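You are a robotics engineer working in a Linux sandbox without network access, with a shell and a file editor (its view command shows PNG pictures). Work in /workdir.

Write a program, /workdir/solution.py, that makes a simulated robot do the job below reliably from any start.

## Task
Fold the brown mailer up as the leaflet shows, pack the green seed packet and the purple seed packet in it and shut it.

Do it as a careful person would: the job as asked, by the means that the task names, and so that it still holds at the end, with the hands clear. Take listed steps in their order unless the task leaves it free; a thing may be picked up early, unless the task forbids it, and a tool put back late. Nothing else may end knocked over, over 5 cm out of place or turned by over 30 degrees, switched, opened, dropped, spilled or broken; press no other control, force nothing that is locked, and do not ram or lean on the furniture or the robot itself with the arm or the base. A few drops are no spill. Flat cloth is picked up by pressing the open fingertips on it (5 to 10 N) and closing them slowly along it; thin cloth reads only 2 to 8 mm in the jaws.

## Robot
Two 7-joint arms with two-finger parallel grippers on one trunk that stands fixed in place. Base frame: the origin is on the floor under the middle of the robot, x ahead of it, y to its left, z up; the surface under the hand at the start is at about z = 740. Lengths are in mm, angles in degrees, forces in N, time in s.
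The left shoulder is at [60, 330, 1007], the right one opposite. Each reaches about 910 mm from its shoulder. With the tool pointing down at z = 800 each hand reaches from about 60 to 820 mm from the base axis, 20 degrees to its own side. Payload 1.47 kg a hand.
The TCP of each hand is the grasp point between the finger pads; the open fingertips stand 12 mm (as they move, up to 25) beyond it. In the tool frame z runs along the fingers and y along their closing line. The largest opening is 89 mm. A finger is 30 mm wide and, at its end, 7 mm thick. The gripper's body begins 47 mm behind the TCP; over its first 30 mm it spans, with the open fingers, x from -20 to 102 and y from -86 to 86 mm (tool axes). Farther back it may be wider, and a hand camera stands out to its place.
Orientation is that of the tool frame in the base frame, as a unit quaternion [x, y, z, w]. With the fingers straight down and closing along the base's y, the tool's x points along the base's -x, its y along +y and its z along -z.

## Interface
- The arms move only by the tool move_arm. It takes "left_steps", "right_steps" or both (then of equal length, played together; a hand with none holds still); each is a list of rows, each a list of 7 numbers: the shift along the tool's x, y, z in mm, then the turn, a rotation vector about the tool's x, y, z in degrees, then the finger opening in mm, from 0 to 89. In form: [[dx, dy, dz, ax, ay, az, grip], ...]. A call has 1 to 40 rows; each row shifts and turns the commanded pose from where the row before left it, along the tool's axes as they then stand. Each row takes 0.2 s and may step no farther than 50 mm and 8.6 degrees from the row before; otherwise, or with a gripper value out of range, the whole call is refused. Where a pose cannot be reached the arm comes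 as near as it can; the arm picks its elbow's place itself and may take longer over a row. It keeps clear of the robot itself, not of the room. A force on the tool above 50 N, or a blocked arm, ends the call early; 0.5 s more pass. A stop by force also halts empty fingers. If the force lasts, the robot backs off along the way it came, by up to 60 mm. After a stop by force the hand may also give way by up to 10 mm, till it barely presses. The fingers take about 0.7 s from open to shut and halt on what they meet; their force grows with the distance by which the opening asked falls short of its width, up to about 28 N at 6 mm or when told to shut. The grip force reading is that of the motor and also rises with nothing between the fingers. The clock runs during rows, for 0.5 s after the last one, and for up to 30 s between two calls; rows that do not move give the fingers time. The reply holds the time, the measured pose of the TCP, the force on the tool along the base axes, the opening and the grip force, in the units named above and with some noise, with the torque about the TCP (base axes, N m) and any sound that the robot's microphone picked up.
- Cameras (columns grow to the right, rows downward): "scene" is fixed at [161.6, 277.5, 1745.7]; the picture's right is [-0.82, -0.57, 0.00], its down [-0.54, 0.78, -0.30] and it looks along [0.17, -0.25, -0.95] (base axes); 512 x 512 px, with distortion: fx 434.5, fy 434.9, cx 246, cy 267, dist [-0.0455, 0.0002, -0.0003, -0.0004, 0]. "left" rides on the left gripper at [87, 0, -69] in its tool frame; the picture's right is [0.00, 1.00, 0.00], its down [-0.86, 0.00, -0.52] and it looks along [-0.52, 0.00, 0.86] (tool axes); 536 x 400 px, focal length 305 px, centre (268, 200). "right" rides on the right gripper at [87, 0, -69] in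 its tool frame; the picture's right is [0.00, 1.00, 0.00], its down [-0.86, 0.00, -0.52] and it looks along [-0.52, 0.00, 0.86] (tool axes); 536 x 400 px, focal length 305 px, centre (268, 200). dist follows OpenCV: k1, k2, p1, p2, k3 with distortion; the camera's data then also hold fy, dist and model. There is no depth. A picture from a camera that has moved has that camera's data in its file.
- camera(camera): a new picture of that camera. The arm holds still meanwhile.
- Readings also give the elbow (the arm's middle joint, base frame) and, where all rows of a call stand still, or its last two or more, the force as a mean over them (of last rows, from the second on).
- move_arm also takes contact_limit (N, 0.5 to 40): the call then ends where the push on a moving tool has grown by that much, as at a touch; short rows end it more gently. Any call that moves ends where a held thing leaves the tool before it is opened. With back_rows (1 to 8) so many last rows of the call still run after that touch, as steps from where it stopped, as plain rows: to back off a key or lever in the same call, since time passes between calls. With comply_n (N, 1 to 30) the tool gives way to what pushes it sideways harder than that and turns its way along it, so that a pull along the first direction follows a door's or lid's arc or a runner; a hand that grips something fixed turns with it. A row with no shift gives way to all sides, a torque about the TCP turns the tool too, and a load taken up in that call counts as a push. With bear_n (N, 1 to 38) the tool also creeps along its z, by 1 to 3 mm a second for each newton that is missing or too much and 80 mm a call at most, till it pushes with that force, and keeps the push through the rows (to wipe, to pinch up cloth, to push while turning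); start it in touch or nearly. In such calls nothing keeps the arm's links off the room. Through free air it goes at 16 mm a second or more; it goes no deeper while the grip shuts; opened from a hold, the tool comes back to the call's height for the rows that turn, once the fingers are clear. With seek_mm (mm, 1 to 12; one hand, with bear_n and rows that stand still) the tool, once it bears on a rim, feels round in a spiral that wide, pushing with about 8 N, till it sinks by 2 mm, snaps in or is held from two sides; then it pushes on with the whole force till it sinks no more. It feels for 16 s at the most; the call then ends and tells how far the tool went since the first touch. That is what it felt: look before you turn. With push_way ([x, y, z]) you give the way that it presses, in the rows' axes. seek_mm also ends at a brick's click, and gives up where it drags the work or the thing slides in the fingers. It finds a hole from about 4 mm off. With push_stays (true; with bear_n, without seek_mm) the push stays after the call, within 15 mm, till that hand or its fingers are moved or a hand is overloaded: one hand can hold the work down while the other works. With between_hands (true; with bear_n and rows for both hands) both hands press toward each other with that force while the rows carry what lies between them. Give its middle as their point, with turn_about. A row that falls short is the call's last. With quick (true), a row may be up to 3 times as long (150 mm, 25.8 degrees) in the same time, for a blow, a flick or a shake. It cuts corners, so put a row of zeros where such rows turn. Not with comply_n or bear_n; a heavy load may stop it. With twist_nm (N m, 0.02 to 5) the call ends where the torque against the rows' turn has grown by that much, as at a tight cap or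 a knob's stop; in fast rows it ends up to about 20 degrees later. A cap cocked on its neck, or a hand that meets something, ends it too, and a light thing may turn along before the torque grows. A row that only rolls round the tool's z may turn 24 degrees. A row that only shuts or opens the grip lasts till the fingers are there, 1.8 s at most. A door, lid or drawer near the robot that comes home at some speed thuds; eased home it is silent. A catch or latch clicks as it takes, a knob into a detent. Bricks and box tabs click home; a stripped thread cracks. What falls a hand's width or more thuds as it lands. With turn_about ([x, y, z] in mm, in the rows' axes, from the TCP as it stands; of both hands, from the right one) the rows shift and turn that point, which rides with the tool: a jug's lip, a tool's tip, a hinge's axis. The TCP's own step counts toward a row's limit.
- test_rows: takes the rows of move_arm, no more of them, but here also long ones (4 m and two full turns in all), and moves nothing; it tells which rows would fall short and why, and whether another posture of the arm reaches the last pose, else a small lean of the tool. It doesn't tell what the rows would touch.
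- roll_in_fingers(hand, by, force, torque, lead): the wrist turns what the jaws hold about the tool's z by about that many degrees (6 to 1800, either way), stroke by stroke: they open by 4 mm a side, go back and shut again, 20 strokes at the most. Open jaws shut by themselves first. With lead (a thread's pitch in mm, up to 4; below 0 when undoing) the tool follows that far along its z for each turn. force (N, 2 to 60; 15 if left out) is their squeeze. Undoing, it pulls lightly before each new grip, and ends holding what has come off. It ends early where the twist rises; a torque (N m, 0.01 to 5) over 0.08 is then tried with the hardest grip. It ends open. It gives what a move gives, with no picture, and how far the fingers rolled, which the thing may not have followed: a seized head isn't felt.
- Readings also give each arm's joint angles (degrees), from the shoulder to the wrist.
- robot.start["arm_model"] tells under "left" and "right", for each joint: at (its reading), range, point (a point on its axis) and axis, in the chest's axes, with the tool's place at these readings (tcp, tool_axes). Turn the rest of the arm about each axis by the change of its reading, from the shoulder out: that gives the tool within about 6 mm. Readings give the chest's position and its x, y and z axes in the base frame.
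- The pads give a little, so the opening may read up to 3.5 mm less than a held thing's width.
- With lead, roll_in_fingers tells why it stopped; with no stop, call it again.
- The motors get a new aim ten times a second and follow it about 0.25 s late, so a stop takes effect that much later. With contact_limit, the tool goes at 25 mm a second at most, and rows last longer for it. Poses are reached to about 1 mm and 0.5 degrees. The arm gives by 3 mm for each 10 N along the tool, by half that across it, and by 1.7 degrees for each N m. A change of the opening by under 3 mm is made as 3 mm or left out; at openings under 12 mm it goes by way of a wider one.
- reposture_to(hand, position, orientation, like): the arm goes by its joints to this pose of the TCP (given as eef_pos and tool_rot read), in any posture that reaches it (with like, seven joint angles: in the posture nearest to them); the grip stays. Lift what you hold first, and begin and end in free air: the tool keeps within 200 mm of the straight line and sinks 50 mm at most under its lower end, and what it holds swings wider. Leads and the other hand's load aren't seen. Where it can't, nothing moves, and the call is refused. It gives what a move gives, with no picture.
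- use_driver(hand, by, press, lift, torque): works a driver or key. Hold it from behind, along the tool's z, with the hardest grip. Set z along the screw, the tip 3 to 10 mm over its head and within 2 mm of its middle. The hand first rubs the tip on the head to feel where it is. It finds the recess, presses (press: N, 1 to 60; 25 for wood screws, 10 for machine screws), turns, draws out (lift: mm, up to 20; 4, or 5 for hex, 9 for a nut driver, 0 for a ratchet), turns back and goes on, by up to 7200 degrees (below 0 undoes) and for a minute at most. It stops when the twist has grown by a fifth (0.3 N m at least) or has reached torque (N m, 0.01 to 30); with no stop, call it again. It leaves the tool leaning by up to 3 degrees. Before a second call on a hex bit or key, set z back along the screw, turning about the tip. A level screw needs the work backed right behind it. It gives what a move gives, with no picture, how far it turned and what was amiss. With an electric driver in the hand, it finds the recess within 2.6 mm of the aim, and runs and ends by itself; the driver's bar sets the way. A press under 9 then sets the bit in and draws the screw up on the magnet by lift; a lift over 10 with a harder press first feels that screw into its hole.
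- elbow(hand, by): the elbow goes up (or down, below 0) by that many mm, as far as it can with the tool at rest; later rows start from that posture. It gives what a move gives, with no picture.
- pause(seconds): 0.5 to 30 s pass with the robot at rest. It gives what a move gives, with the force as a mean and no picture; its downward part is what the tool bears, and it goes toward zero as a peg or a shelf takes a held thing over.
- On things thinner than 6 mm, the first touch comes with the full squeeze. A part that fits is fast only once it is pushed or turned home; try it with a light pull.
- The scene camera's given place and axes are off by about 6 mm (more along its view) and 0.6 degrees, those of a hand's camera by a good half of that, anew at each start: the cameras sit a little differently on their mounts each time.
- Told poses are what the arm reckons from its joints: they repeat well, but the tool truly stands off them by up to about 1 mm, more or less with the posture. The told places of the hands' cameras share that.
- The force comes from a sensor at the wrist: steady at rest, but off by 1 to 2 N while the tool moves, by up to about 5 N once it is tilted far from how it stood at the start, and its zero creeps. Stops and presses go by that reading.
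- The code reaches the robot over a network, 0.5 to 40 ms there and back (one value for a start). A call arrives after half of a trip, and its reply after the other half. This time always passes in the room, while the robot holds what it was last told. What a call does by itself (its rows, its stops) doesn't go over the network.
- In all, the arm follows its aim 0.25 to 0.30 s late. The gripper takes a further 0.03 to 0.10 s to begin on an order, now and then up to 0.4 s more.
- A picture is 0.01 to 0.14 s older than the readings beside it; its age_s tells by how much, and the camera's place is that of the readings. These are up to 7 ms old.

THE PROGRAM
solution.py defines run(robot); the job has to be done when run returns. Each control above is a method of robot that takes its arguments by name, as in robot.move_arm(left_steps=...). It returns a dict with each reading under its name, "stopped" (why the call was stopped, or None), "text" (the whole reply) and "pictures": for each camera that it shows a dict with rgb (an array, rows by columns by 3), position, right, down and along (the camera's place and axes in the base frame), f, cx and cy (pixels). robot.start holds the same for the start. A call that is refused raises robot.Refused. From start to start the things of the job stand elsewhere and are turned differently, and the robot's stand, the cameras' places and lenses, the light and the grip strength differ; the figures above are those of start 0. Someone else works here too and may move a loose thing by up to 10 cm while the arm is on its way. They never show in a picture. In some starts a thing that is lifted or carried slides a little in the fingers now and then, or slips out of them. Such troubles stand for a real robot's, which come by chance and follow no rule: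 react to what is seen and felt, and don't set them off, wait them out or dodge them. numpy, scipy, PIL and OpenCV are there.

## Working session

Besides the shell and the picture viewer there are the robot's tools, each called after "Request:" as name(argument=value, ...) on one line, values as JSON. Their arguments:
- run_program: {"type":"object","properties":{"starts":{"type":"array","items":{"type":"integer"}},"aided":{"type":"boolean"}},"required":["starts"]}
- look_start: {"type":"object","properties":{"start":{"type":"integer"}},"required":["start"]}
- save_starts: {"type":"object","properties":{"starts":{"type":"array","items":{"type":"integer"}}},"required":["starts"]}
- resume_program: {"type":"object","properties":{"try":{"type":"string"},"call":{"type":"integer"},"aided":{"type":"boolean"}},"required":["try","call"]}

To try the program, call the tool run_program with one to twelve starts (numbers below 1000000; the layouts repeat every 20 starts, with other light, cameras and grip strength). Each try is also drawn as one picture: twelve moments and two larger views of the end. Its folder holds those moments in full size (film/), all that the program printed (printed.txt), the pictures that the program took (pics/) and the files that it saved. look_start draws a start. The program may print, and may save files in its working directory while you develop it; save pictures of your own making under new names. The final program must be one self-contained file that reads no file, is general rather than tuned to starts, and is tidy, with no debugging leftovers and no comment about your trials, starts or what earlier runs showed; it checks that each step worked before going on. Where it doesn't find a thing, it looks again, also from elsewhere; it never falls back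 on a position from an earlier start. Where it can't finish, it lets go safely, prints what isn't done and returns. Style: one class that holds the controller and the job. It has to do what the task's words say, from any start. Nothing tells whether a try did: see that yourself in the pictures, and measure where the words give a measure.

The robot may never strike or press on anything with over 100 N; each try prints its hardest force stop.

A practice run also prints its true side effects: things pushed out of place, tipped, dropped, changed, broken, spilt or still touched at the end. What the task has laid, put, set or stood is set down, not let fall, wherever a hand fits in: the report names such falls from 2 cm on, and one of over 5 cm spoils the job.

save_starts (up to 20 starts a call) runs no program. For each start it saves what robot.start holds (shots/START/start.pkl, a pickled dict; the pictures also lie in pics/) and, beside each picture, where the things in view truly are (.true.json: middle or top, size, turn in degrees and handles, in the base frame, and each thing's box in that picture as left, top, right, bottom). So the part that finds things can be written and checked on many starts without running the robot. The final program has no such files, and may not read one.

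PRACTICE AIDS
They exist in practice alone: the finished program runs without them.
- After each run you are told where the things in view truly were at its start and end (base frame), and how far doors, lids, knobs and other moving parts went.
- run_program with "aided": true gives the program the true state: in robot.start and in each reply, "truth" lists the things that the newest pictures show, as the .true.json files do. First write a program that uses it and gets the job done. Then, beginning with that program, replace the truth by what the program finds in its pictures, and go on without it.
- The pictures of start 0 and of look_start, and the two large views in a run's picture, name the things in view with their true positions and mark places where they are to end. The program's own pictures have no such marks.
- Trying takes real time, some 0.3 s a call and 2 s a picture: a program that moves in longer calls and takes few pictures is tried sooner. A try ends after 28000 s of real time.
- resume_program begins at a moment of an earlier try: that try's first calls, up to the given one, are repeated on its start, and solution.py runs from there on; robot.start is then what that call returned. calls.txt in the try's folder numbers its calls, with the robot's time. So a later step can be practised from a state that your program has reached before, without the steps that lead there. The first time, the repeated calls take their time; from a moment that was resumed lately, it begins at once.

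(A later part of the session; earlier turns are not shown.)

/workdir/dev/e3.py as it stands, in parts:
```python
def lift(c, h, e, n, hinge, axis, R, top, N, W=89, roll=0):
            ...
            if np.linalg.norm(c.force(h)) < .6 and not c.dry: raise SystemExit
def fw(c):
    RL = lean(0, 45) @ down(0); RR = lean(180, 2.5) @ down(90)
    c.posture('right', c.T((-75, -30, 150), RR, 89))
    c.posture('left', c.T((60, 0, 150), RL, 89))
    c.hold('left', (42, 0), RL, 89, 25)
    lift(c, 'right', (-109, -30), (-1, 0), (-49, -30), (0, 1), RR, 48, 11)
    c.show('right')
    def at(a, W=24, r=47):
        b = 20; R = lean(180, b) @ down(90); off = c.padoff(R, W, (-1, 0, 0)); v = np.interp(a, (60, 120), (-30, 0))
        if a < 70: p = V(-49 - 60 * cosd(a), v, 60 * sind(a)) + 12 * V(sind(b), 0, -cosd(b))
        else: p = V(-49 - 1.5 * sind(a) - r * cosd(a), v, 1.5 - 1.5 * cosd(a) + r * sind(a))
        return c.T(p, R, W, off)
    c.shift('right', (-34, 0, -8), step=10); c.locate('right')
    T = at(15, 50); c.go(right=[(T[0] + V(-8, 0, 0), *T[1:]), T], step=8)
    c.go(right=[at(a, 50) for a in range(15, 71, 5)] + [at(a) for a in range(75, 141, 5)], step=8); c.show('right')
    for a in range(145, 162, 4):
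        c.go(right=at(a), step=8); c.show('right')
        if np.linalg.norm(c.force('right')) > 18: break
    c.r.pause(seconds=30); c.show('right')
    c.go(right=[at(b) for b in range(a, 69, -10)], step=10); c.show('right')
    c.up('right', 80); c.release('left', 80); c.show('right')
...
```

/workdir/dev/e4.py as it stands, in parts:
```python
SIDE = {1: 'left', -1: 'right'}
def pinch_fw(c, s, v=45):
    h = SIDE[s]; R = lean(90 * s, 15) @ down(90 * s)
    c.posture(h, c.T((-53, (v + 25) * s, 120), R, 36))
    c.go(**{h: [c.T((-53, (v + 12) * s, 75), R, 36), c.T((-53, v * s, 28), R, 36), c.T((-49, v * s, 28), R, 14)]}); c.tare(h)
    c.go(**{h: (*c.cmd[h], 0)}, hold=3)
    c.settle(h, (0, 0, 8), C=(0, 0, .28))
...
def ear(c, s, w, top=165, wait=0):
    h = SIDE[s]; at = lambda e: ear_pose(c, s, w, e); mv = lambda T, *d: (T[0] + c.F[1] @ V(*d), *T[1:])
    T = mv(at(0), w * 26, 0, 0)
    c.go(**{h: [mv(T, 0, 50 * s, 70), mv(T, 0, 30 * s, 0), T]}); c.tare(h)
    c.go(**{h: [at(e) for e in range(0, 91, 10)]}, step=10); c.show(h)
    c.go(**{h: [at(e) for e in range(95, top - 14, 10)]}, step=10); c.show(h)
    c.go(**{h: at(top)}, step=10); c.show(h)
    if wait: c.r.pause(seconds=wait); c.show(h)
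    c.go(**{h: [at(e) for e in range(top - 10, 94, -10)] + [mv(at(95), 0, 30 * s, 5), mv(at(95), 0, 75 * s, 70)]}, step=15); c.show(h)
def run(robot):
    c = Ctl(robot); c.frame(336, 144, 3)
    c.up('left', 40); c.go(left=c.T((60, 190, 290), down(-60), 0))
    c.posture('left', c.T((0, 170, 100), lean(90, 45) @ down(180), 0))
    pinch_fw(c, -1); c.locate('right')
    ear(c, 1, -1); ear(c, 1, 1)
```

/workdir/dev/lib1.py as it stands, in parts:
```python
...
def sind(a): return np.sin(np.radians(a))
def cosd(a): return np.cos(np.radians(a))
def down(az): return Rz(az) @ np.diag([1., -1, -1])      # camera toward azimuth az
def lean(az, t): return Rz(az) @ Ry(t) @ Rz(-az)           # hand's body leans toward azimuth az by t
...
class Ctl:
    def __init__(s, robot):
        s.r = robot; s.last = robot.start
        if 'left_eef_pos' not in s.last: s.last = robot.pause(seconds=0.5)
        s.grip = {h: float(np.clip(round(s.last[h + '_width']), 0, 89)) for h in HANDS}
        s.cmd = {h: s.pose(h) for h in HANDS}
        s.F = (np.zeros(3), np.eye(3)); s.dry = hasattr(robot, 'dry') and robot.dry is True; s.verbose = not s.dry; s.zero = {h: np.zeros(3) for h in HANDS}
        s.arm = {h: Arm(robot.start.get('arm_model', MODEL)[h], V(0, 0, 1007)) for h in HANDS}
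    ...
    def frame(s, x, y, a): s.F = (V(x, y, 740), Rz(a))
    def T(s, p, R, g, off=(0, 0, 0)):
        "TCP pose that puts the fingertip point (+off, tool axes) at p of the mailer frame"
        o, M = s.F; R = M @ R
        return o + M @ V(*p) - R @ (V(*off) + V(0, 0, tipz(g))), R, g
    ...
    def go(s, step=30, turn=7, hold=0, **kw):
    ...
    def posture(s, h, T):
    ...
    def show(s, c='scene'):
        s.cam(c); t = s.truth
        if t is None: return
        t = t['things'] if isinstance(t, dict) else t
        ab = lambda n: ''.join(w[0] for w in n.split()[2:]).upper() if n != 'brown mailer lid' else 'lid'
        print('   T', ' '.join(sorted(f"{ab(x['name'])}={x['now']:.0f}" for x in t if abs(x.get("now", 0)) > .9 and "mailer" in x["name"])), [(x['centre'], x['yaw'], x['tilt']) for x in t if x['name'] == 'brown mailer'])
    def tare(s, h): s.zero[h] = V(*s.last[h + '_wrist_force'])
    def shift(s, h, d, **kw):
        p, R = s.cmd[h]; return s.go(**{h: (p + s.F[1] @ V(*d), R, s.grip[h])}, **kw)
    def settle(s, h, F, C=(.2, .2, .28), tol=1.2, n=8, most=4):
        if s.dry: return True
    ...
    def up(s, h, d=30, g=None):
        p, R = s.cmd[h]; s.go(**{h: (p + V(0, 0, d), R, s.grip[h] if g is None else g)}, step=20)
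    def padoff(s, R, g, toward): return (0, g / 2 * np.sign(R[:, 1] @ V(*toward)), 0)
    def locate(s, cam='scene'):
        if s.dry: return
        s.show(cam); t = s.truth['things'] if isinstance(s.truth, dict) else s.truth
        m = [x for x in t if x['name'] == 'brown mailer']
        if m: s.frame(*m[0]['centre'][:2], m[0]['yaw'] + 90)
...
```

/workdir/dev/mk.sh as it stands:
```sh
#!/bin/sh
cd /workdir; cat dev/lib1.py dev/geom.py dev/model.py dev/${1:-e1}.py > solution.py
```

Request:
resume_program(try="022_start7", call=101, aided=true)

```text
start 7: the program ran to its end; ended at 237 s after 11 calls; force stops 0; side effects: seed box front is still touched; picture: runs/023_start7/film.png
truly, at the start (base frame, mm): brown mailer middle [341.0, 143.0, 741.0], turned -88.0 degrees; seed packet middle [246.0, -74.0, 749.0], turned -6.0 degrees; brown mailer inside top [345.0, 143.0, 743.0], turned -88.0 degrees; seed packet middle [463.0, -40.0, 749.0], turned -101.0 degrees; drive brush middle [436.0, -173.0, 769.0], turned -90.0 degrees; brown mailer left back ear middle [416.0, 242.0, 741.0], turned to 0.0 degrees (shut 90.0, open 0.0); brown mailer left lid wing middle [495.0, 238.0, 741.0], turned to 0.0 degrees (shut 90.0, open 0.0); brown mailer left wall top middle [336.0, 286.0, 741.0], turned to -0.0 degrees (shut 90.0, open 0.0); brown mailer left inner wall middle [335.0, 319.0, 741.0], turned to -0.0 degrees (shut 90.0, open 0.0); brown mailer left outer wall middle [337.0, 252.0, 741.0], turned to -0.0 degrees (shut 90.0, open 0.0); short brush middle [420.0, -241.0, 769.0], turned -90.0 degrees; divider middle [395.0, 511.0, 789.0], turned 0.0 degrees; roller rest middle [420.0, -206.0, 747.0], turned -90.0 degrees;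 brown mailer back wall middle [421.0, 146.0, 741.0], turned to -0.0 degrees (shut 90.0, open 0.0); brown mailer lid middle [499.0, 149.0, 741.0], turned to -0.0 degrees (shut 90.0, open 0.0); brown mailer right inner wall middle [348.0, -33.0, 741.0], turned to -0.0 degrees (shut 90.0, open 0.0)
truly, at the end (base frame, mm): brown mailer middle [336.0, 145.0, 742.0], turned -87.0 degrees; seed packet middle [246.0, -74.0, 749.0], turned -6.0 degrees; brown mailer inside top [340.0, 145.0, 743.0], turned -87.0 degrees; brown mailer right front ear middle [280.0, 49.0, 770.0], turned to -34.2 degrees (shut 90.0, open 0.0); brown mailer front wall middle [287.0, 142.0, 772.0], turned to 89.7 degrees (shut 90.0, open 0.0); brown mailer right outer wall middle [342.0, 36.0, 742.0], turned to 0.1 degrees (shut 90.0, open 0.0); brown mailer left front ear middle [270.0, 234.0, 770.0], turned to -34.0 degrees (shut 90.0, open 0.0); brown mailer left inner wall middle [327.0, 320.0, 742.0], turned to -0.0 degrees (shut 90.0, open 0.0); brown mailer back wall middle [388.0, 148.0, 772.0], turned to 84.0 degrees (shut 90.0, open 0.0); brown mailer right wall top middle [344.0, 2.0, 742.0], turned to -0.3 degrees (shut 90.0, open 0.0); brown mailer right back ear middle [397.0, 52.0, 770.0], turned to -9.9 degrees (shut 90.0, open 0.0); brown mailer left wall top middle [329.0, 287.0, 742.0], turned to -0.0 degrees (shut 90.0, open 0.0); brown mailer right lid wing middle [400.0, 59.0, 849.0], turned to 1.3 degrees (shut 90.0, open 0.0); brown mailer left outer wall middle [330.0, 254.0, 742.0], turned to 0.0 degrees (shut 90.0, open 0.0); brown mailer lid middle [396.0, 148.0, 849.0], turned to 0.8 degrees (shut 90.0, open 0.0); brown mailer right inner wall middle [346.0, -31.0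, 742.0], turned to 0.3 degrees (shut 90.0, open 0.0)
truly, parts that move: brown mailer left back ear turns from 90 (shut) to 0 (open) degrees: 0 at the start, -22.8 to 0.1 on the way, -9.9 at the end; brown mailer left lid wing turns from 90 (shut) to 0 (open) degrees: 0 at the start, 0 to 0.1 on the way, 0.1 at the end; brown mailer left wall top turns from 90 (shut) to 0 (open) degrees: -0 at the start, -0 to -0 on the way, -0 at the end; brown mailer left inner wall turns from 90 (shut) to 0 (open) degrees: -0 at the start, -0 to -0 on the way, -0 at the end; brown mailer left outer wall turns from 90 (shut) to 0 (open) degrees: -0 at the start, -0 to 1 on the way, 0 at the end; brown mailer back wall turns from 90 (shut) to 0 (open) degrees: -0 at the start, -0 to 146 on the way, 84 at the end; brown mailer lid turns from 90 (shut) to 0 (open) degrees: -0 at the start, -1.1 to 8.4 on the way, 0.8 at the end; brown mailer right inner wall turns from 90 (shut) to 0 (open) degrees: -0 at the start, -0 to 0.6 on the way, 0.3 at the end
222s l tip[137.9 -16.6 287.8] e[-0.1 -0.1 -0.4] F[ 0.6 -0.7 -0.3] w0.0 
224s l tip[ 59.9 189.8 290. ] e[-0.1 -0.1 -0. ] F[-0.  -0.1  0.2] w0.0 
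232s r tip[-49.2 -45.3  28.1] e[-0.3 -0.2  0.1] F[-0.4  0.3  0.5] w14.1 
233s r tip[-49.1 -45.4  28.6] e[-0.3 -0.2  0.1] F[ 0.2  0.3 -0.1] w2.7 
settle r 3 tip [-48.5 -44.4  28.5] [ 0.2  0.3 -0.1] [-0.7 -1.5  3.9] [-1.  -2.1  5.6] [-1.6 -1.9  7.8]
   T BW=84 FW=90 LBE=-10 LFE=-34 RBE=-10 RFE=-34 RLW=1 [([336.0, 145.0, 742.0], -87.0, 0)]
237s l tip[-92.1 153.9  49.1] e[-0.6 40.6 39.2] F[-0.5 -0.1  0.1] w0.0 
   > left hand out of reach, approached as far as the arm can: row 6 (row 6: the arm would meet the robot's body; short by 17.0 mm and 0.0 degrees)
```

```bash
cd /workdir; python3 - <<'E'
s=open('/workdir/dev/e4.py').read()
s=s.replace("[mv(T, 0, 50 * s, 70), mv(T, 0, 30 * s, 0), T]","[mv(T, 0, 25 * s, 70), T]").replace("mv(at(95), 0, 30 * s, 5), mv(at(95), 0, 75 * s, 70)]","mv(at(95), 0, 15 * s, 5), mv(at(95), 0, 60 * s, 70)]")
s=s[:s.index("def run(robot)")]+'''def carry(c, h, x, y, a):
    c.settle(h, (0, 0, 0), C=(0, 0, .28))
    p, R = c.cmd[h]; o, M = c.F; c.frame(x, y, a); o2, M2 = c.F
    c.go(**{h: (o2 + M2 @ M.T @ (p - o), M2 @ M.T @ R, 0)}, step=15)
    c.settle(h, (0, 0, 8), C=(0, 0, .28))
def run(robot):
    c = Ctl(robot); c.frame(336, 144, 3)
    c.up('left', 40); c.go(left=c.T((60, 190, 290), down(-60), 0))
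    pinch_fw(c, -1); carry(c, 'right', 345, 205, 15); carry(c, 'right', 445, 215, 15); c.locate('right')
    c.posture('left', c.T((0, 170, 100), lean(90, 45) @ down(180), 0)); print(c.last['left_joint angles'])
    ear(c, 1, -1); ear(c, 1, 1)
'''
open('/workdir/dev/e4.py','w').write(s)
E
python3 dev/dry.py e4 | tail -20; dev/mk.sh e4
```

```text
   IK left 0 [ 438.2  305.3 1067.1] [  11.8  -19.6   -6.7  120.    -2.3   79.4 -173. ] 6.0
[0, 0, 0, 0, 0, 0, 0]
```

Request:
resume_program(try="022_start7", call=101, aided=true)

```text
start 7: the program ran to its end; ended at 270 s after 42 calls; force stops 0; side effects: seed box front is still touched; picture: runs/024_start7/film.png
truly, at the start (base frame, mm): brown mailer middle [341.0, 143.0, 741.0], turned -88.0 degrees; seed packet middle [246.0, -74.0, 749.0], turned -6.0 degrees; brown mailer inside top [345.0, 143.0, 743.0], turned -88.0 degrees; seed packet middle [463.0, -40.0, 749.0], turned -101.0 degrees; drive brush middle [436.0, -173.0, 769.0], turned -90.0 degrees; brown mailer left back ear middle [416.0, 242.0, 741.0], turned to 0.0 degrees (shut 90.0, open 0.0); brown mailer left lid wing middle [495.0, 238.0, 741.0], turned to 0.0 degrees (shut 90.0, open 0.0); brown mailer left wall top middle [336.0, 286.0, 741.0], turned to -0.0 degrees (shut 90.0, open 0.0); brown mailer left inner wall middle [335.0, 319.0, 741.0], turned to -0.0 degrees (shut 90.0, open 0.0); brown mailer left outer wall middle [337.0, 252.0, 741.0], turned to -0.0 degrees (shut 90.0, open 0.0); short brush middle [420.0, -241.0, 769.0], turned -90.0 degrees; divider middle [395.0, 511.0, 789.0], turned 0.0 degrees; roller rest middle [420.0, -206.0, 747.0], turned -90.0 degrees; brown mailer back wall middle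 [421.0, 146.0, 741.0], turned to -0.0 degrees (shut 90.0, open 0.0); brown mailer lid middle [499.0, 149.0, 741.0], turned to -0.0 degrees (shut 90.0, open 0.0); brown mailer right inner wall middle [348.0, -33.0, 741.0], turned to -0.0 degrees (shut 90.0, open 0.0)
truly, at the end (base frame, mm): brown mailer middle [446.0, 217.0, 742.0], turned -75.0 degrees; seed packet middle [246.0, -74.0, 749.0], turned -6.0 degrees; brown mailer inside top [450.0, 218.0, 743.0], turned -75.0 degrees; seed packet middle [463.0, -40.0, 749.0], turned -101.0 degrees; brown mailer right front ear middle [411.0, 111.0, 770.0], turned to -34.2 degrees (shut 90.0, open 0.0); brown mailer front wall middle [399.0, 204.0, 772.0], turned to 89.7 degrees (shut 90.0, open 0.0); brown mailer right outer wall middle [475.0, 111.0, 742.0], turned to 0.1 degrees (shut 90.0, open 0.0); brown mailer left lid wing middle [493.0, 322.0, 847.0], turned to 0.1 degrees (shut 90.0, open 0.0); brown mailer left wall top middle [409.0, 354.0, 742.0], turned to -0.0 degrees (shut 90.0, open 0.0); brown mailer left inner wall middle [400.0, 386.0, 742.0], turned to -0.0 degrees (shut 90.0, open 0.0); brown mailer left back ear middle [459.0, 301.0, 774.0], turned to 80.2 degrees (shut 90.0, open 0.0); brown mailer left outer wall middle [417.0, 322.0, 742.0], turned to 0.1 degrees (shut 90.0, open 0.0); brown mailer left front ear middle [397.0, 288.0, 771.0], turned to 71.8 degrees (shut 90.0, open 0.0); brown mailer right wall top middle [483.0, 79.0, 742.0], turned to -0.3 degrees (shut 90.0, open 0.0); brown mailer back wall middle [500.0, 231.0, 771.0], turned to 77.2 degrees (shut 90.0, open 0.0); brown mailer right back ear middle [528.0, 139.0, 769.0], turned to -9.8 degrees (shut 90.0, open 0.0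)
truly, parts that move: brown mailer left back ear turns from 90 (shut) to 0 (open) degrees: 0 at the start, -9.9 to 157.9 on the way, 80.2 at the end; brown mailer left lid wing turns from 90 (shut) to 0 (open) degrees: 0 at the start, 0 to 0.1 on the way, 0.1 at the end; brown mailer left wall top turns from 90 (shut) to 0 (open) degrees: -0 at the start, -0 to -0 on the way, -0 at the end; brown mailer left inner wall turns from 90 (shut) to 0 (open) degrees: -0 at the start, -0 to -0 on the way, -0 at the end; brown mailer left outer wall turns from 90 (shut) to 0 (open) degrees: -0 at the start, -0 to 0.2 on the way, 0.1 at the end; brown mailer back wall turns from 90 (shut) to 0 (open) degrees: -0 at the start, -0 to 86.9 on the way, 77.2 at the end; brown mailer lid turns from 90 (shut) to 0 (open) degrees: -0 at the start, -0 to 0.9 on the way, 0.5 at the end; brown mailer right inner wall turns from 90 (shut) to 0 (open) degrees: -0 at the start, -0 to 0.3 on the way, 0.3 at the end
222s l tip[138.  -16.6 287.9] e[-0.1  0.  -0.3] F[ 0.6 -0.7 -0.3] w0.0 
224s l tip[ 59.3 190.  289.6] e[-0.7  0.2 -0.4] F[0. 0. 0.] w0.0 
227s r tip[-48.9 -44.8  27.7] e[ 0.1  0.1 -0.3] F[-0.4  0.3  0.2] w14.1 
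229s r tip[-49.1 -45.2  28. ] e[-0.1 -0.2 -0.5] F[0.2 0.3 0. ] w2.7 
settle r 3 tip [-48.6 -44.6  27.9] [0.2 0.3 0. ] [-0.4 -0.4  3.4] [-1.2 -1.7  6. ] [-1.1 -1.4  7.5]
settle r 3 tip [-49.3 -45.6  28.2] [-1.1 -1.4  7.5] [0.2 0.2 3.6] [1.  1.1 2.6] [0.1 0.4 0.2]
234s r tip[-48.5 -44.5  28.5] e[0.6 0.5 0.3] F[ 0.4 -0.1  0.1] w2.7 
settle r 3 tip [-48.4 -44.1  28.3] [ 0.4 -0.1  0.1] [ 0.1 -0.   2.9] [ 0.1 -0.   5.4] [-0.9 -2.   7.2]
settle r 3 tip [-49.3 -44.7  28.2] [-0.9 -2.   7.2] [ 0.1 -0.7  4.1] [ 0.4 -0.4  3.4] [ 0.4 -0.   0.8]
241s r tip[-48.1 -45.2  28.2] e[ 0.9 -0.1  0.2] F[ 0.4 -0.1  0.2] w2.7 
settle r 3 tip [-47.5 -44.5  28.1] [ 0.4 -0.1  0.2] [-0.4 -0.9  3.7] [-0.9 -0.8  5.8] [-1.3 -1.2  7. ]
   T BW=81 FW=90 LBE=-10 LFE=-34 RBE=-10 RFE=-34 RLW=1 [([446.0, 217.0, 742.0], -75.0, 0)]
[-31.9, -0.7, -3.6, 143.9, 47.0, 65.4, 128.1]
249s l tip[-91.3 113.1  10. ] e[ 0.1 -0.  -0. ] F[-0.4  0.7  0.2] w0.0 
252s l tip[-30.2  80.7   9.9] e[-0.3  0.1 -0.1] F[ 0.1  0.9 -0.7] w0.0 
   T BW=81 FW=90 LBE=-10 LFE=88 RBE=-10 RFE=-34 [([446.0, 217.0, 742.0], -75.0, 0)]
254s l tip[-15.   55.2   9.9] e[ 0.5 -0.2 -0.1] F[ 0.7  0.6 -1.1] w0.0 
   T BW=81 FW=90 LBE=-10 LFE=142 RBE=-10 RFE=-34 [([446.0, 216.0, 742.0], -75.0, 0)]
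255s l tip[-24.7  50.2  10.1] e[-0.  -0.4  0.1] F[ 0.8  0.4 -1.1] w0.0 
   T BW=81 FW=90 LBE=-10 LFE=162 RBE=-10 RFE=-34 [([446.0, 217.0, 741.0], -75.0, 0)]
259s l tip[-10.7 138.3  80.7] e[ 0.1 -0.3  0.7] F[ 0.   0.  -0.1] w0.0 
   T BW=81 FW=90 LBE=-10 LFE=82 RBE=-10 RFE=-34 [([446.0, 217.0, 741.0], -75.0, 0)]
261s l tip[ 91.7 113.4  10.4] e[0.1 0.3 0.4] F[-0.  -0.1 -0.3] w0.0 
264s l tip[30.  80.5 10.2] e[-0.1 -0.1  0.2] F[ 0.3  1.4 -0.3] w0.0 
   T BW=87 FW=90 LBE=89 LFE=82 RBE=-10 RFE=-34 RLW=1 [([446.0, 217.0, 742.0], -75.0, 0)]
266s l tip[14.7 55.1 10.8] e[-0.9 -0.4  0.8] F[-1.5  0.5  0.6] w0.0 
   T BW=85 FW=90 LBE=141 LFE=83 RBE=-10 RFE=-34 [([446.0, 216.0, 741.0], -75.0, 0)]
267s l tip[24.3 49.8 10.3] e[-0.5 -0.7  0.3] F[-0.9  0.6  0.5] w0.0 
   T BW=77 FW=90 LBE=158 LFE=82 RBE=-10 RFE=-34 [([446.0, 216.0, 741.0], -75.0, 0)]
270s l tip[ 10.5 138.3  80.3] e[-0.6 -0.3  0.3] F[-0.3 -0.2 -0.1] w0.0 
   T BW=77 FW=90 LBE=80 LFE=72 RBE=-10 RFE=-34 [([446.0, 217.0, 742.0], -75.0, 0)]
```

```bash
cd /workdir; python3 - <<'E'
s3=open('/workdir/dev/e3.py').read(); s4=open('/workdir/dev/e4.py').read()
s=s3[:s3.index("def fw(c)")]+s4[:s4.index("def run(robot)")]
s+='''def side_lift(c, s):
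    h = SIDE[s]; R = lean(90 * s, 2.5) @ down(180)
    c.go(**{h: c.T((-5, 170 * s, 70), R, 89)})
    lift(c, h, (-5, 206 * s), (0, s), (-5, 141 * s), (s, 0), R, 60, 4)
    c.shift(h, (0, 40 * s, -10), step=12); c.up(h, 30); c.show(h)
def roll(c, s, u=-10):
    h = SIDE[s]
    def pose(v, z, t, W):
        R = lean(90 * s, t) @ down(180)
        return c.T((u, v * s, z), R, W, c.padoff(R, W + 6, (0, -s, 0)))
    big = lambda a, r=97: pose(78.5 + r * cosd(a), 1.5 + r * sind(a), 28, np.interp(a, (50, 100), (0, 60)))
    def small(a):
        v = np.interp(a, (0, 90), (72, 78.5)) - 40 * cosd(a) + 3 * sind(a); z = 62.5 + 40 * sind(a) + 3 * cosd(a)
        t = np.interp(a, (-80, -20), (0, 25)); gap = np.interp(a, (-60, -20, 0, 20), (0, 2, 10, 22))
        return pose(v, z, t, np.clip((80 + gap - v - 3) / cosd(t), 0, 89))
    c.go(**{h: [pose(215, 60, 28, 0), pose(215, 10, 28, 0)]}); c.tare(h)
    c.go(**{h: [pose(190, 11, 28, 0)] + [big(a, np.interp(a, (10, 40), (108, 97))) for a in range(10, 51, 10)]}, step=12); c.show(h)
    c.go(**{h: [big(a) for a in range(55, 101, 5)]}, step=12); c.show(h)
    for a in (50, 30, 10, -5, -20, -35, -50, -62, -72, -80, -86):
        c.go(**{h: small(a)}, step=6, hold=1); c.show(h)
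    c.go(**{h: (*c.cmd[h], 0)}, hold=4); c.show(h)
    c.go(**{h: (*c.cmd[h], 25)}, hold=3); c.show(h)
    c.up(h, 70); c.show(h)
def run(robot):
    c = Ctl(robot); c.frame(446, 217, 15)
    if c.dry: c.posture('left', c.T((0, 170, 100), lean(90, 45) @ down(180), 0)); pinch_fw(c, -1)
    else: c.grip['right'] = 0
    side_lift(c, 1); roll(c, 1)
'''
open('/workdir/dev/e5.py','w').write(s)
E
python3 dev/dry.py e5 | tail -20; dev/mk.sh e5;  tail -1 runs/024_start7/calls.txt
```

```text
   IK left 4 [397.  380.4 822. ] [-27.5  -9.8  18.7 154.3   9.8  35.2 173. ] 26.2
   IK left 5 [397.7 378.  757.9] [  1.5   3.4  -9.7 155.7   8.6  20.9 173. ] 31.0
   IK left 6 [397.7 378.  752.9] [  3.9   4.5 -11.7 155.6  10.   19.9 173. ] 25.4
   IK left 7 [399.2 372.2 752.9] [  7.    4.7 -13.7 155.5  10.6  19.9 173. ] 28.7
push
   IK left 8 [407.6 340.9 810.2] [-29.3  -6.9  27.4 153.7  10.5  32.3 173. ] 59.0
   IK left 9 [397.3 379.5 800.2] [-22.6  -5.5  13.8 155.2   7.6  30.2 173. ] 34.9
   IK left 10 [397.3 379.5 830.2] [-28.8 -11.4  20.1 153.9  10.6  37.  173. ] 24.1
   IK left 20 [418.5 281.  793.2] [  3.6  -1.5   1.2 153.5  27.4  26.3 173. ] 12.2
   IK left 21 [418.2 282.  791. ] [  0.9  -1.    4.9 153.1  16.3  26.1 173. ] 70.0
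   IK left 22 [417.9 283.3 789.5] [  4.1  -0.4   2.5 152.3   6.9  27.  173. ] 117.8
   IK left 23 [417.6 284.5 788.6] [  8.5   0.2  -1.3 151.4   0.   28.4 173. ] 153.1
   IK left 24 [417.  286.5 787.6] [  8.5   0.2  -1.6 151.6   0.   28.1 173. ] 151.5
   IK left 25 [417.  286.5 787.6] [  8.5   0.2  -1.6 151.6   0.   28.1 173. ] 151.5
   IK left 26 [417.  286.5 787.6] [  8.5   0.2  -1.6 151.6   0.   28.1 173. ] 151.5
   IK left 27 [417.  286.5 857.6] [-54.2 -22.3  61.6 147.4  27.1  47.  173. ] 49.1
143 270.4 s camera
```

Request:
resume_program(try="024_start7", call=143, aided=true)

```text
start 7: the program ran to its end; ended at 305 s after 44 calls; force stops 0; side effects: seed box front is still touched; picture: runs/025_start7/film.png
truly, at the start (base frame, mm): brown mailer middle [341.0, 143.0, 741.0], turned -88.0 degrees; seed packet middle [246.0, -74.0, 749.0], turned -6.0 degrees; brown mailer inside top [345.0, 143.0, 743.0], turned -88.0 degrees; seed packet middle [463.0, -40.0, 749.0], turned -101.0 degrees; drive brush middle [436.0, -173.0, 769.0], turned -90.0 degrees; brown mailer left back ear middle [416.0, 242.0, 741.0], turned to 0.0 degrees (shut 90.0, open 0.0); brown mailer left lid wing middle [495.0, 238.0, 741.0], turned to 0.0 degrees (shut 90.0, open 0.0); brown mailer left wall top middle [336.0, 286.0, 741.0], turned to -0.0 degrees (shut 90.0, open 0.0); brown mailer left inner wall middle [335.0, 319.0, 741.0], turned to -0.0 degrees (shut 90.0, open 0.0); brown mailer left outer wall middle [337.0, 252.0, 741.0], turned to -0.0 degrees (shut 90.0, open 0.0); short brush middle [420.0, -241.0, 769.0], turned -90.0 degrees; divider middle [395.0, 511.0, 789.0], turned 0.0 degrees; roller rest middle [420.0, -206.0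, 747.0], turned -90.0 degrees; brown mailer back wall middle [421.0, 146.0, 741.0], turned to -0.0 degrees (shut 90.0, open 0.0); brown mailer lid middle [499.0, 149.0, 741.0], turned to -0.0 degrees (shut 90.0, open 0.0); brown mailer right inner wall middle [348.0, -33.0, 741.0], turned to -0.0 degrees (shut 90.0, open 0.0)
truly, at the end (base frame, mm): brown mailer middle [446.0, 217.0, 742.0], turned -75.0 degrees; seed packet middle [246.0, -74.0, 749.0], turned -6.0 degrees; brown mailer inside top [450.0, 218.0, 743.0], turned -75.0 degrees; brown mailer right front ear middle [411.0, 111.0, 770.0], turned to -34.2 degrees (shut 90.0, open 0.0); brown mailer front wall middle [398.0, 204.0, 772.0], turned to 89.7 degrees (shut 90.0, open 0.0); brown mailer left lid wing middle [492.0, 322.0, 847.0], turned to 0.1 degrees (shut 90.0, open 0.0); brown mailer left front ear middle [398.0, 284.0, 771.0], turned to 82.5 degrees (shut 90.0, open 0.0); brown mailer right outer wall middle [474.0, 111.0, 742.0], turned to 0.4 degrees (shut 90.0, open 0.0); brown mailer left back ear middle [459.0, 302.0, 774.0], turned to 80.2 degrees (shut 90.0, open 0.0); brown mailer lid middle [516.0, 236.0, 847.0], turned to 0.5 degrees (shut 90.0, open 0.0); brown mailer right wall top middle [483.0, 79.0, 742.0], turned to -0.3 degrees (shut 90.0, open 0.0); brown mailer back wall middle [500.0, 231.0, 771.0], turned to 77.3 degrees (shut 90.0, open 0.0); brown mailer right back ear middle [528.0, 140.0, 769.0], turned to -9.8 degrees (shut 90.0, open 0.0); brown mailer left outer wall middle [417.0, 322.0, 742.0], turned to 1.1 degrees (shut 90.0, open 0.0); brown mailer left wall top middle [408.0, 354.0, 743.0], turned to 11.5 degrees (shut 90.0, open 0.0); brown mailer left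 inner wall middle [401.0, 381.0, 761.0], turned to 20.6 degrees (shut 90.0, open 0.0)
truly, parts that move: brown mailer left back ear turns from 90 (shut) to 0 (open) degrees: 0 at the start, -9.9 to 157.9 on the way, 80.2 at the end; brown mailer left lid wing turns from 90 (shut) to 0 (open) degrees: 0 at the start, 0 to 0.1 on the way, 0.1 at the end; brown mailer left wall top turns from 90 (shut) to 0 (open) degrees: -0 at the start, -0 to 29.2 on the way, 11.5 at the end; brown mailer left inner wall turns from 90 (shut) to 0 (open) degrees: -0 at the start, -0 to 48 on the way, 20.6 at the end; brown mailer left outer wall turns from 90 (shut) to 0 (open) degrees: -0 at the start, -0 to 14.6 on the way, 1.1 at the end; brown mailer back wall turns from 90 (shut) to 0 (open) degrees: -0 at the start, -0 to 86.9 on the way, 77.3 at the end; brown mailer lid turns from 90 (shut) to 0 (open) degrees: -0 at the start, -0 to 0.9 on the way, 0.5 at the end; brown mailer right inner wall turns from 90 (shut) to 0 (open) degrees: -0 at the start, -0 to 0.3 on the way, 0.3 at the end
  0.1] F[0.3 0.1 0.4] w60.4 
   T BW=77 FW=90 LBE=80 LFE=73 LIW=21 LOW=1 LWT=12 RBE=-10 RFE=-34 [([447.0, 216.0, 742.0], -75.0, 0)]
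290s l tip[-9.7 78.2 82.4] e[ 0.4 -0.2 -0.4] F[ 0.3  0.3 -0.1] w51.3 
   T BW=77 FW=90 LBE=80 LFE=73 LIW=21 LOW=1 LWT=12 RBE=-10 RFE=-34 [([446.0, 216.0, 742.0], -75.0, 0)]
291s l tip[-9.7 72.8 70.7] e[0.4 0.  0.3] F[0.4 0.1 0.4] w64.2 
   T BW=77 FW=90 LBE=80 LFE=73 LIW=21 LOW=1 LWT=12 RFE=-34 [([446.0, 216.0, 742.0], -75.0, 0)]
292s l tip[-9.3 65.8 57.2] e[ 0.8 -0.3  0.2] F[0.4 0.2 0.2] w64.2 
   T BW=77 FW=90 LBE=80 LFE=73 LIW=21 LOW=1 LWT=12 RFE=-34 [([446.0, 216.0, 742.0], -75.0, 0)]
293s l tip[-10.1  60.6  48.9] e[ 0.  -0.6  0.6] F[0.2 0.  0.4] w58.5 
   T BW=77 FW=90 LBE=80 LFE=74 LIW=21 LOW=1 LWT=12 RFE=-34 [([446.0, 216.0, 742.0], -75.0, 0)]
295s l tip[-9.9 59.  39.9] e[ 0.3 -0.1  0.2] F[0.4 0.2 0. ] w50.5 
   T BW=77 FW=90 LBE=80 LFE=82 LIW=21 LOW=1 LWT=12 RFE=-34 [([446.0, 216.0, 742.0], -75.0, 0)]
296s l tip[-9.6 60.3 34.3] e[ 0.4 -0.5  0.2] F[ 0.3 -0.1  0. ] w43.3 
   T BW=77 FW=90 LBE=80 LFE=82 LIW=21 LOW=1 LWT=12 RFE=-34 [([446.0, 216.0, 742.0], -75.0, 0)]
296s l tip[-9.6 63.8 29.2] e[ 0.4 -0.  -0.2] F[0.3 0.1 0.1] w34.6 
   T BW=77 FW=90 LBE=80 LFE=83 LIW=21 LOW=1 LWT=12 RBE=-10 RFE=-34 [([446.0, 217.0, 742.0], -75.0, 0)]
298s l tip[-9.9 66.6 26.4] e[ 0.  -0.1 -0. ] F[ 0.3 -0.1  0.2] w26.2 
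   T BW=77 FW=90 LBE=80 LFE=84 LIW=21 LOW=1 LWT=12 RBE=-10 RFE=-34 [([446.0, 217.0, 741.0], -75.0, 0)]
298s l tip[-10.   70.   24.7] e[ 0.1 -0.1  0.1] F[ 0.7 -0.3  0.1] w20.5 
   T BW=77 FW=90 LBE=80 LFE=84 LIW=21 LOW=1 LWT=12 RBE=-10 RFE=-34 [([446.0, 217.0, 741.0], -75.0, 0)]
299s l tip[-9.7 72.5 23.6] e[ 0.4 -0.1 -0.1] F[ 0.6 -0.3  0.2] w14.4 
   T BW=77 FW=90 LBE=80 LFE=85 LIW=21 LOW=1 LWT=12 RBE=-10 RFE=-34 [([446.0, 216.0, 741.0], -75.0, 0)]
300s l tip[-10.   74.9  22.6] e[ 0.1  0.2 -0.2] F[ 0.7 -0.1  0. ] w10.3 
   T BW=77 FW=90 LBE=80 LFE=84 LIW=21 LOW=1 LWT=12 RBE=-10 RFE=-34 [([446.0, 216.0, 742.0], -75.0, 0)]
302s l tip[-10.   74.6  22.9] e[ 0.  -0.1 -0.3] F[ 0.3 -1.4  0.1] w3.0 
   T BW=77 FW=90 LBE=80 LFE=90 LIW=21 LOW=1 LWT=12 RBE=-10 RFE=-34 [([446.0, 217.0, 742.0], -75.0, 0)]
304s l tip[-10.1  74.6  22.5] e[-0.  -0.1 -0.2] F[ 0.6 -0.4  0. ] w24.7 
   T BW=77 FW=90 LBE=80 LFE=82 LIW=21 LOW=1 LWT=12 RBE=-10 RFE=-34 [([446.0, 217.0, 741.0], -75.0, 0)]
305s l tip[-9.8 74.7 92.8] e[0.2 0.1 0.1] F[ 0.7 -0.1  0.1] w24.7 
   T BW=77 FW=90 LBE=80 LFE=82 LOW=1 LWT=12 RBE=-10 RFE=-34 [([446.0, 217.0, 742.0], -75.0, 0)]
```

```bash
cd /workdir; head -22 runs/025_start7/printed.txt | cut -c1-170;  sed -n 144,160p runs/025_start7/calls.txt | tr '\n' ';'
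```

```text
272s l tip[ -5.1 169.8  70.1] e[-0.1 -0.3  0.1] F[-0.1 -0.2  0. ] w88.9 
274s l tip[ -5.4 167.9   6.3] e[-0.3  0.2  0.4] F[-0.1  0.  -0.1] w88.9 
275s l tip[ -4.8 168.2   1.7] e[0.3 0.5 0.8] F[-1.2 -0.2  2.4] w88.9 
settle l 0 tip [ -4.8 168.2   1.7] [-1.2 -0.2  2.4]
276s l tip[ -4.6 162.9   1.8] e[0.4 1.2 0.9] F[-0.2  2.8  1.6] w88.9 
push [-0.2  2.8  1.6] [-2.5  4.5  6.6] [0.5 5.3 1.1]
278s l tip[ -4.4 126.9  60.1] e[0.6 0.6 1.5] F[0.8 2.1 1.7] w88.9 
   T BW=77 FW=90 LBE=80 LFE=72 LIW=37 LWT=25 RBE=-10 RFE=-34 [([447.0, 215.0, 741.0], -75.0, 0)]
280s l tip[ -5.1 166.4  48.8] e[-0.1  0.2  0.2] F[0.1 0.1 0. ] w88.9 
281s l tip[ -4.6 166.1  79.2] e[ 0.4 -0.1  0.6] F[-0.1  0.3 -0.1] w88.9 
   T BW=77 FW=90 LBE=80 LFE=72 LIW=12 LWT=6 RBE=-10 RFE=-34 [([446.0, 216.0, 742.0], -75.0, 0)]
283s l tip[-10.2 217.5   9.6] e[-0.1 -0.1  1. ] F[-0.7  0.2 -0.1] w0.0 
286s l tip[ -9.7 143.5  74.9] e[ 0.3 -0.1  0.5] F[ 0.1  1.2 -0.4] w0.0 
   T BW=77 FW=89 LBE=80 LFE=72 LIW=48 LOW=15 LWT=29 RBE=-10 RFE=-34 [([449.0, 214.0, 742.0], -75.0, 0)]
288s l tip[-10.   90.5  81.6] e[ 0.1 -0.5  0.1] F[0.3 0.1 0.4] w60.4 
   T BW=77 FW=90 LBE=80 LFE=73 LIW=21 LOW=1 LWT=12 RBE=-10 RFE=-34 [([447.0, 216.0, 742.0], -75.0, 0)]
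290s l tip[-9.7 78.2 82.4] e[ 0.4 -0.2 -0.4] F[ 0.3  0.3 -0.1] w51.3 
   T BW=77 FW=90 LBE=80 LFE=73 LIW=21 LOW=1 LWT=12 RBE=-10 RFE=-34 [([446.0, 216.0, 742.0], -75.0, 0)]
291s l tip[-9.7 72.8 70.7] e[0.4 0.  0.3] F[0.4 0.1 0.4] w64.2 
   T BW=77 FW=90 LBE=80 LFE=73 LIW=21 LOW=1 LWT=12 RFE=-34 [([446.0, 216.0, 742.0], -75.0, 0)]
292s l tip[-9.3 65.8 57.2] e[ 0.8 -0.3  0.2] F[0.4 0.2 0.2] w64.2 
   T BW=77 FW=90 LBE=80 LFE=73 LIW=21 LOW=1 LWT=12 RFE=-34 [([446.0, 216.0, 742.0], -75.0, 0)]
144 272.4 s move_arm;145 273.8 s move_arm;146 274.7 s move_arm;147 275.7 s move_arm;148 276.4 s move_arm;149 277.2 s move_arm;150 278.5 s move_arm;151 278.5 s camera;152 279.9 s move_arm;153 280.8 s move_arm;154 280.8 s camera;155 282.6 s move_arm;156 285.6 s move_arm;157 285.6 s camera;158 288.2 s move_arm;159 288.2 s camera;160 289.5 s move_arm;
```

```bash
cd /workdir; python3 - <<'E'
s=open('/workdir/dev/e5.py').read()
a=s.index("def side_lift"); b=s.index("def roll")
s=s[:a]+'''def side_lift(c, s, u=-8):
    h = SIDE[s]; R = lean(90 * s, 2.5) @ down(180)
    c.go(**{h: c.T((u, 170 * s, 70), R, 89)})
    lift(c, h, (u, 206 * s), (0, s), (u, 141 * s), (s, 0), R, 50, 4)
    R = down(180)
    c.go(**{h: [c.T((u, 160 * s, 38), R, 40, c.padoff(R, 40, (0, s, 0))), c.T((u, 146.5 * s, 33), R, 14, c.padoff(R, 14, (0, s, 0)))]}, step=8, hold=2); c.show(h)
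    def at(t, g=0):
        f = 90 + t * 15 / 90; w = t + .4 * (f - t)
        return c.T((u, s * (78.5 + 61 * cosd(t) + 6.5 * cosd(w) + 28 * cosd(f)), 1.5 + 61 * sind(t) + 6.5 * sind(w) + 28 * sind(f)), lean(90 * s, 90 - f) @ down(180), g)
    c.go(**{h: at(0)}, hold=3)
    c.go(**{h: [at(t) for t in range(5, 61, 5)]}, step=12); c.show(h)
    c.go(**{h: [at(t) for t in range(65, 93, 3)]}, step=12); c.show(h)
    c.go(**{h: [at(t) for t in range(85, 49, -7)]}, step=12)
    c.go(**{h: (*c.cmd[h], 30)}, hold=2); c.up(h, 50); c.show(h)
'''+s[b:]
s=s.replace("""    c.go(**{h: [pose(215, 60, 28, 0), pose(215, 10, 28, 0)]}); c.tare(h)
    c.go(**{h: [pose(190, 11, 28, 0)] + [big(a, np.interp(a, (10, 40), (108, 97))) for a in range(10, 51, 10)]}, step=12); c.show(h)
    c.go(**{h: [big(a) for a in range(55, 101, 5)]}, step=12); c.show(h)
""","""    c.go(**{h: [pose(185, 130, 28, 0), pose(165, 40, 28, 0)]}); c.tare(h)
    c.go(**{h: [big(a, np.interp(a, (30, 70, 100), (75, 78, 92))) for a in range(30, 71, 10)]}, step=12); c.show(h)
    c.go(**{h: [big(a, np.interp(a, (30, 70, 100), (75, 78, 92))) for a in range(75, 101, 5)]}, step=12); c.show(h)
""").replace("for a in (50, 30, 10,","for a in (40, 25, 10,")
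open('/workdir/dev/e5.py','w').write(s)
s=open('/workdir/dev/lib1.py').read()
a=s.index("        ab = lambda"); b=s.index("    def tare")
s=s[:a]+'''        ab = lambda n: ''.join(w[0] for w in n.split()[2:]).upper() if n != 'brown mailer lid' else 'lid'
        now = {ab(x['name']): round(x['now']) for x in t if 'now' in x and 'mailer' in x['name']}
        now.update({'at': (*x['centre'], x['yaw'] + 90, x['tilt']) for x in t if x['name'] == 'brown mailer'})
        new = {k: v for k, v in now.items() if v != s.seen.get(k, 0)}; s.seen.update(now)
        print('   T', ' '.join(f'{k}={v}' for k, v in sorted(new.items())))
'''+s[b:]
s=s.replace("s.dry = hasattr","s.seen = {}; s.dry = hasattr")
open('/workdir/dev/lib1.py','w').write(s)
E
python3 dev/dry.py e5 | grep -v IK; dev/mk.sh e5
```

```text
push
```

Request:
resume_program(try="024_start7", call=143, aided=true)

```text
start 7: the program ran to its end; ended at 317 s after 53 calls; force stops 2, the hardest at 53 N; side effects: seed box front is still touched; picture: runs/026_start7/film.png
truly, at the start (base frame, mm): brown mailer middle [341.0, 143.0, 741.0], turned -88.0 degrees; seed packet middle [246.0, -74.0, 749.0], turned -6.0 degrees; brown mailer inside top [345.0, 143.0, 743.0], turned -88.0 degrees; seed packet middle [463.0, -40.0, 749.0], turned -101.0 degrees; drive brush middle [436.0, -173.0, 769.0], turned -90.0 degrees; brown mailer left back ear middle [416.0, 242.0, 741.0], turned to 0.0 degrees (shut 90.0, open 0.0); brown mailer left lid wing middle [495.0, 238.0, 741.0], turned to 0.0 degrees (shut 90.0, open 0.0); brown mailer left wall top middle [336.0, 286.0, 741.0], turned to -0.0 degrees (shut 90.0, open 0.0); brown mailer left inner wall middle [335.0, 319.0, 741.0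], turned to -0.0 degrees (shut 90.0, open 0.0); brown mailer left outer wall middle [337.0, 252.0, 741.0], turned to -0.0 degrees (shut 90.0, open 0.0); short brush middle [420.0, -241.0, 769.0], turned -90.0 degrees; divider middle [395.0, 511.0, 789.0], turned 0.0 degrees; roller rest middle [420.0, -206.0, 747.0], turned -90.0 degrees; brown mailer back wall middle [421.0, 146.0, 741.0], turned to -0.0 degrees (shut 90.0, open 0.0); brown mailer lid middle [499.0, 149.0, 741.0], turned to -0.0 degrees (shut 90.0, open 0.0); brown mailer right inner wall middle [348.0, -33.0, 741.0], turned to -0.0 degrees (shut 90.0, open 0.0)
truly, at the end (base frame, mm): brown mailer middle [457.0, 197.0, 742.0], turned -76.0 degrees; seed packet middle [246.0, -74.0, 749.0], turned -6.0 degrees; brown mailer inside top [461.0, 198.0, 743.0], turned -76.0 degrees; brown mailer right front ear middle [420.0, 93.0, 771.0], turned to -34.1 degrees (shut 90.0, open 0.0); brown mailer front wall middle [410.0, 186.0, 772.0], turned to 90.2 degrees (shut 90.0, open 0.0); brown mailer left lid wing middle [505.0, 301.0, 847.0], turned to 0.1 degrees (shut 90.0, open 0.0); brown mailer left front ear middle [408.0, 272.0, 770.0], turned to 64.0 degrees (shut 90.0, open 0.0); brown mailer right outer wall middle [483.0, 91.0, 742.0], turned to 0.1 degrees (shut 90.0, open 0.0); brown mailer left back ear middle [472.0, 282.0, 774.0], turned to 80.2 degrees (shut 90.0, open 0.0); brown mailer right wall top middle [491.0, 58.0, 742.0], turned to -0.3 degrees (shut 90.0, open 0.0); brown mailer back wall middle [511.0, 210.0, 772.0], turned to 78.0 degrees (shut 90.0, open 0.0); brown mailer right back ear middle [537.0, 118.0, 769.0], turned to -9.8 degrees (shut 90.0, open 0.0); brown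 mailer left outer wall middle [431.0, 303.0, 742.0], turned to 0.1 degrees (shut 90.0, open 0.0); brown mailer left wall top middle [423.0, 336.0, 742.0], turned to 6.2 degrees (shut 90.0, open 0.0); brown mailer left inner wall middle [417.0, 364.0, 758.0], turned to 25.1 degrees (shut 90.0, open 0.0); brown mailer lid middle [526.0, 214.0, 848.0], turned to 0.5 degrees (shut 90.0, open 0.0)
truly, parts that move: brown mailer left back ear turns from 90 (shut) to 0 (open) degrees: 0 at the start, 0 to 80.2 on the way, 80.2 at the end; brown mailer left lid wing turns from 90 (shut) to 0 (open) degrees: 0 at the start, 0 to 0.1 on the way, 0.1 at the end; brown mailer left wall top turns from 90 (shut) to 0 (open) degrees: -0 at the start, -0 to 25.5 on the way, 6.2 at the end; brown mailer left inner wall turns from 90 (shut) to 0 (open) degrees: -0 at the start, -0 to 39.9 on the way, 25.1 at the end; brown mailer left outer wall turns from 90 (shut) to 0 (open) degrees: -0 at the start, -0 to 0.2 on the way, 0.1 at the end; brown mailer back wall turns from 90 (shut) to 0 (open) degrees: -0 at the start, -0 to 78 on the way, 78 at the end; brown mailer lid turns from 90 (shut) to 0 (open) degrees: -0 at the start, -0 to 0.5 on the way, 0.5 at the end; brown mailer right inner wall turns from 90 (shut) to 0 (open) degrees: -0 at the start, -0 to 0.3 on the way, 0.2 at the end
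[0.2 1.3 0.6] F[ 0.6  2.  -0.1] w88.9 
push [ 0.6  2.  -0.1] [ 0.8  3.3 -0.1]
279s l tip[ -7.4 137.6  53.6] e[0.6 0.4 1.2] F[1.3 2.8 1.5] w88.9 
   T BW=77 FW=90 LBE=80 LFE=72 LIW=25 LWT=26 RBE=-10 RFE=-34 at=(446.0, 215.0, 741.0, 15.0, 0)
281s l tip[ -0.1 155.9  49.4] e[ 7.6 14.8 16. ] F[0.3 1.6 1.2] w31.2 stopped in row 4 (left hand): the force on the tool passed its limit a
   T LIW=40 LWT=11 at=(453.0, 206.0, 742.0, 14.0, 0)
282s l tip[  1.9 159.1  49. ] e[ 9.3 13.9 15.7] F[ 0.8  0.6 -0.5] w0.0 stopped in row 3 (left hand): the force on the tool passed its limit a
286s l tip[ -7.6 104.8  89.2] e[ 0.3 -0.8  1. ] F[ 0.5 -0.7  0.1] w0.0 
   T LIW=25 LWT=6 at=(457.0, 197.0, 741.0, 14.0, 0)
288s l tip[-6.9 67.3 97.6] e[ 0.9 -0.7  1.7] F[ 0.7 -0.3  0.3] w0.0 
   T at=(457.0, 197.0, 742.0, 14.0, 0)
290s l tip[ -8.  115.1  83.4] e[-0.1 -0.8  1.4] F[ 0.5 -0.4  0.1] w0.0 
291s l tip[ -7.7 115.4  83. ] e[ 0.2 -0.6  1.4] F[ 0.5 -0.8  0.3] w30.0 
292s l tip[ -7.6 115.5 132.7] e[ 0.3 -0.5  1.1] F[ 0.7 -0.5  0. ] w30.0 
   T BW=78
295s l tip[ -9.1 166.4  39.7] e[ 0.9 -1.2  1.1] F[-0.1 -0.1  0. ] w0.0 
298s l tip[ -8.9 117.6  69.1] e[ 0.9 -0.9  1.4] F[-0.2 -0.  -0.1] w23.9 
   T RLW=1
299s l tip[-9.5 90.8 77.8] e[ 0.5 -0.9  1.1] F[-0.2  0.1  0. ] w60.4 
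   T 
301s l tip[-8.9 74.3 77.9] e[ 1.1 -0.9  1.1] F[-0.1 -0.2  0.1] w57.4 
   T 
302s l tip[-9.5 70.1 67.8] e[ 0.5 -1.5  0.9] F[-0.1 -0.3  0.1] w66.5 
   T 
303s l tip[-9.  65.2 59.3] e[ 1.  -1.1  1.7] F[-0.1 -0.2  0.1] w66.5 
   T 
304s l tip[-9.  59.5 49.7] e[ 1.  -1.6  1.3] F[0.1 0.1 0.2] w58.5 
   T 
306s l tip[-9.2 57.7 40.9] e[ 0.8 -1.3  1.1] F[ 0.1 -0.1  0.1] w50.5 
   T 
306s l tip[-8.7 58.9 35.6] e[ 1.1 -1.7  1.4] F[ 0.  -0.2  0.1] w43.3 
   T 
307s l tip[-9.1 62.3 31. ] e[ 0.8 -1.3  1.5] F[ 0.5 -0.1 -0.1] w34.6 
   T 
308s l tip[-8.7 65.  28. ] e[ 1.3 -1.6  1.6] F[ 0.4 -0.4  0.1] w26.2 
   T 
309s l tip[-8.7 69.1 26. ] e[ 1.3 -0.7  1.4] F[ 0.5 -0.4  0.3] w20.5 
   T LFE=64
310s l tip[-9.  71.  25.1] e[ 0.9 -1.5  1.4] F[ 0.7 -1.2  0.8] w15.6 
   T LFE=57 at=(457.0, 198.0, 742.0, 14.0, 0)
312s l tip[-8.4 71.2 24.8] e[ 1.6 -3.3  2.1] F[ 1.4 -4.1  1.5] w11.8 
   T LFE=65 at=(454.0, 200.0, 742.0, 14.0, 0)
314s l tip[-7.9 68.9 24.7] e[ 2.  -5.6  1.8] F[ 2.  -7.9  0.7] w8.4 
   T LFE=74 at=(452.0, 202.0, 742.0, 15.0, 0)
316s l tip[-8.1 69.  24.9] e[ 1.7 -5.4  2.2] F[ 0.4 -0.5  0.1] w24.7 
   T LFE=66 at=(457.0, 197.0, 742.0, 14.0, 0)
317s l tip[-9.2 73.1 94. ] e[ 0.7 -1.4  1.3] F[ 0.2 -0.1 -0.3] w24.7 
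   T LFE=64
```

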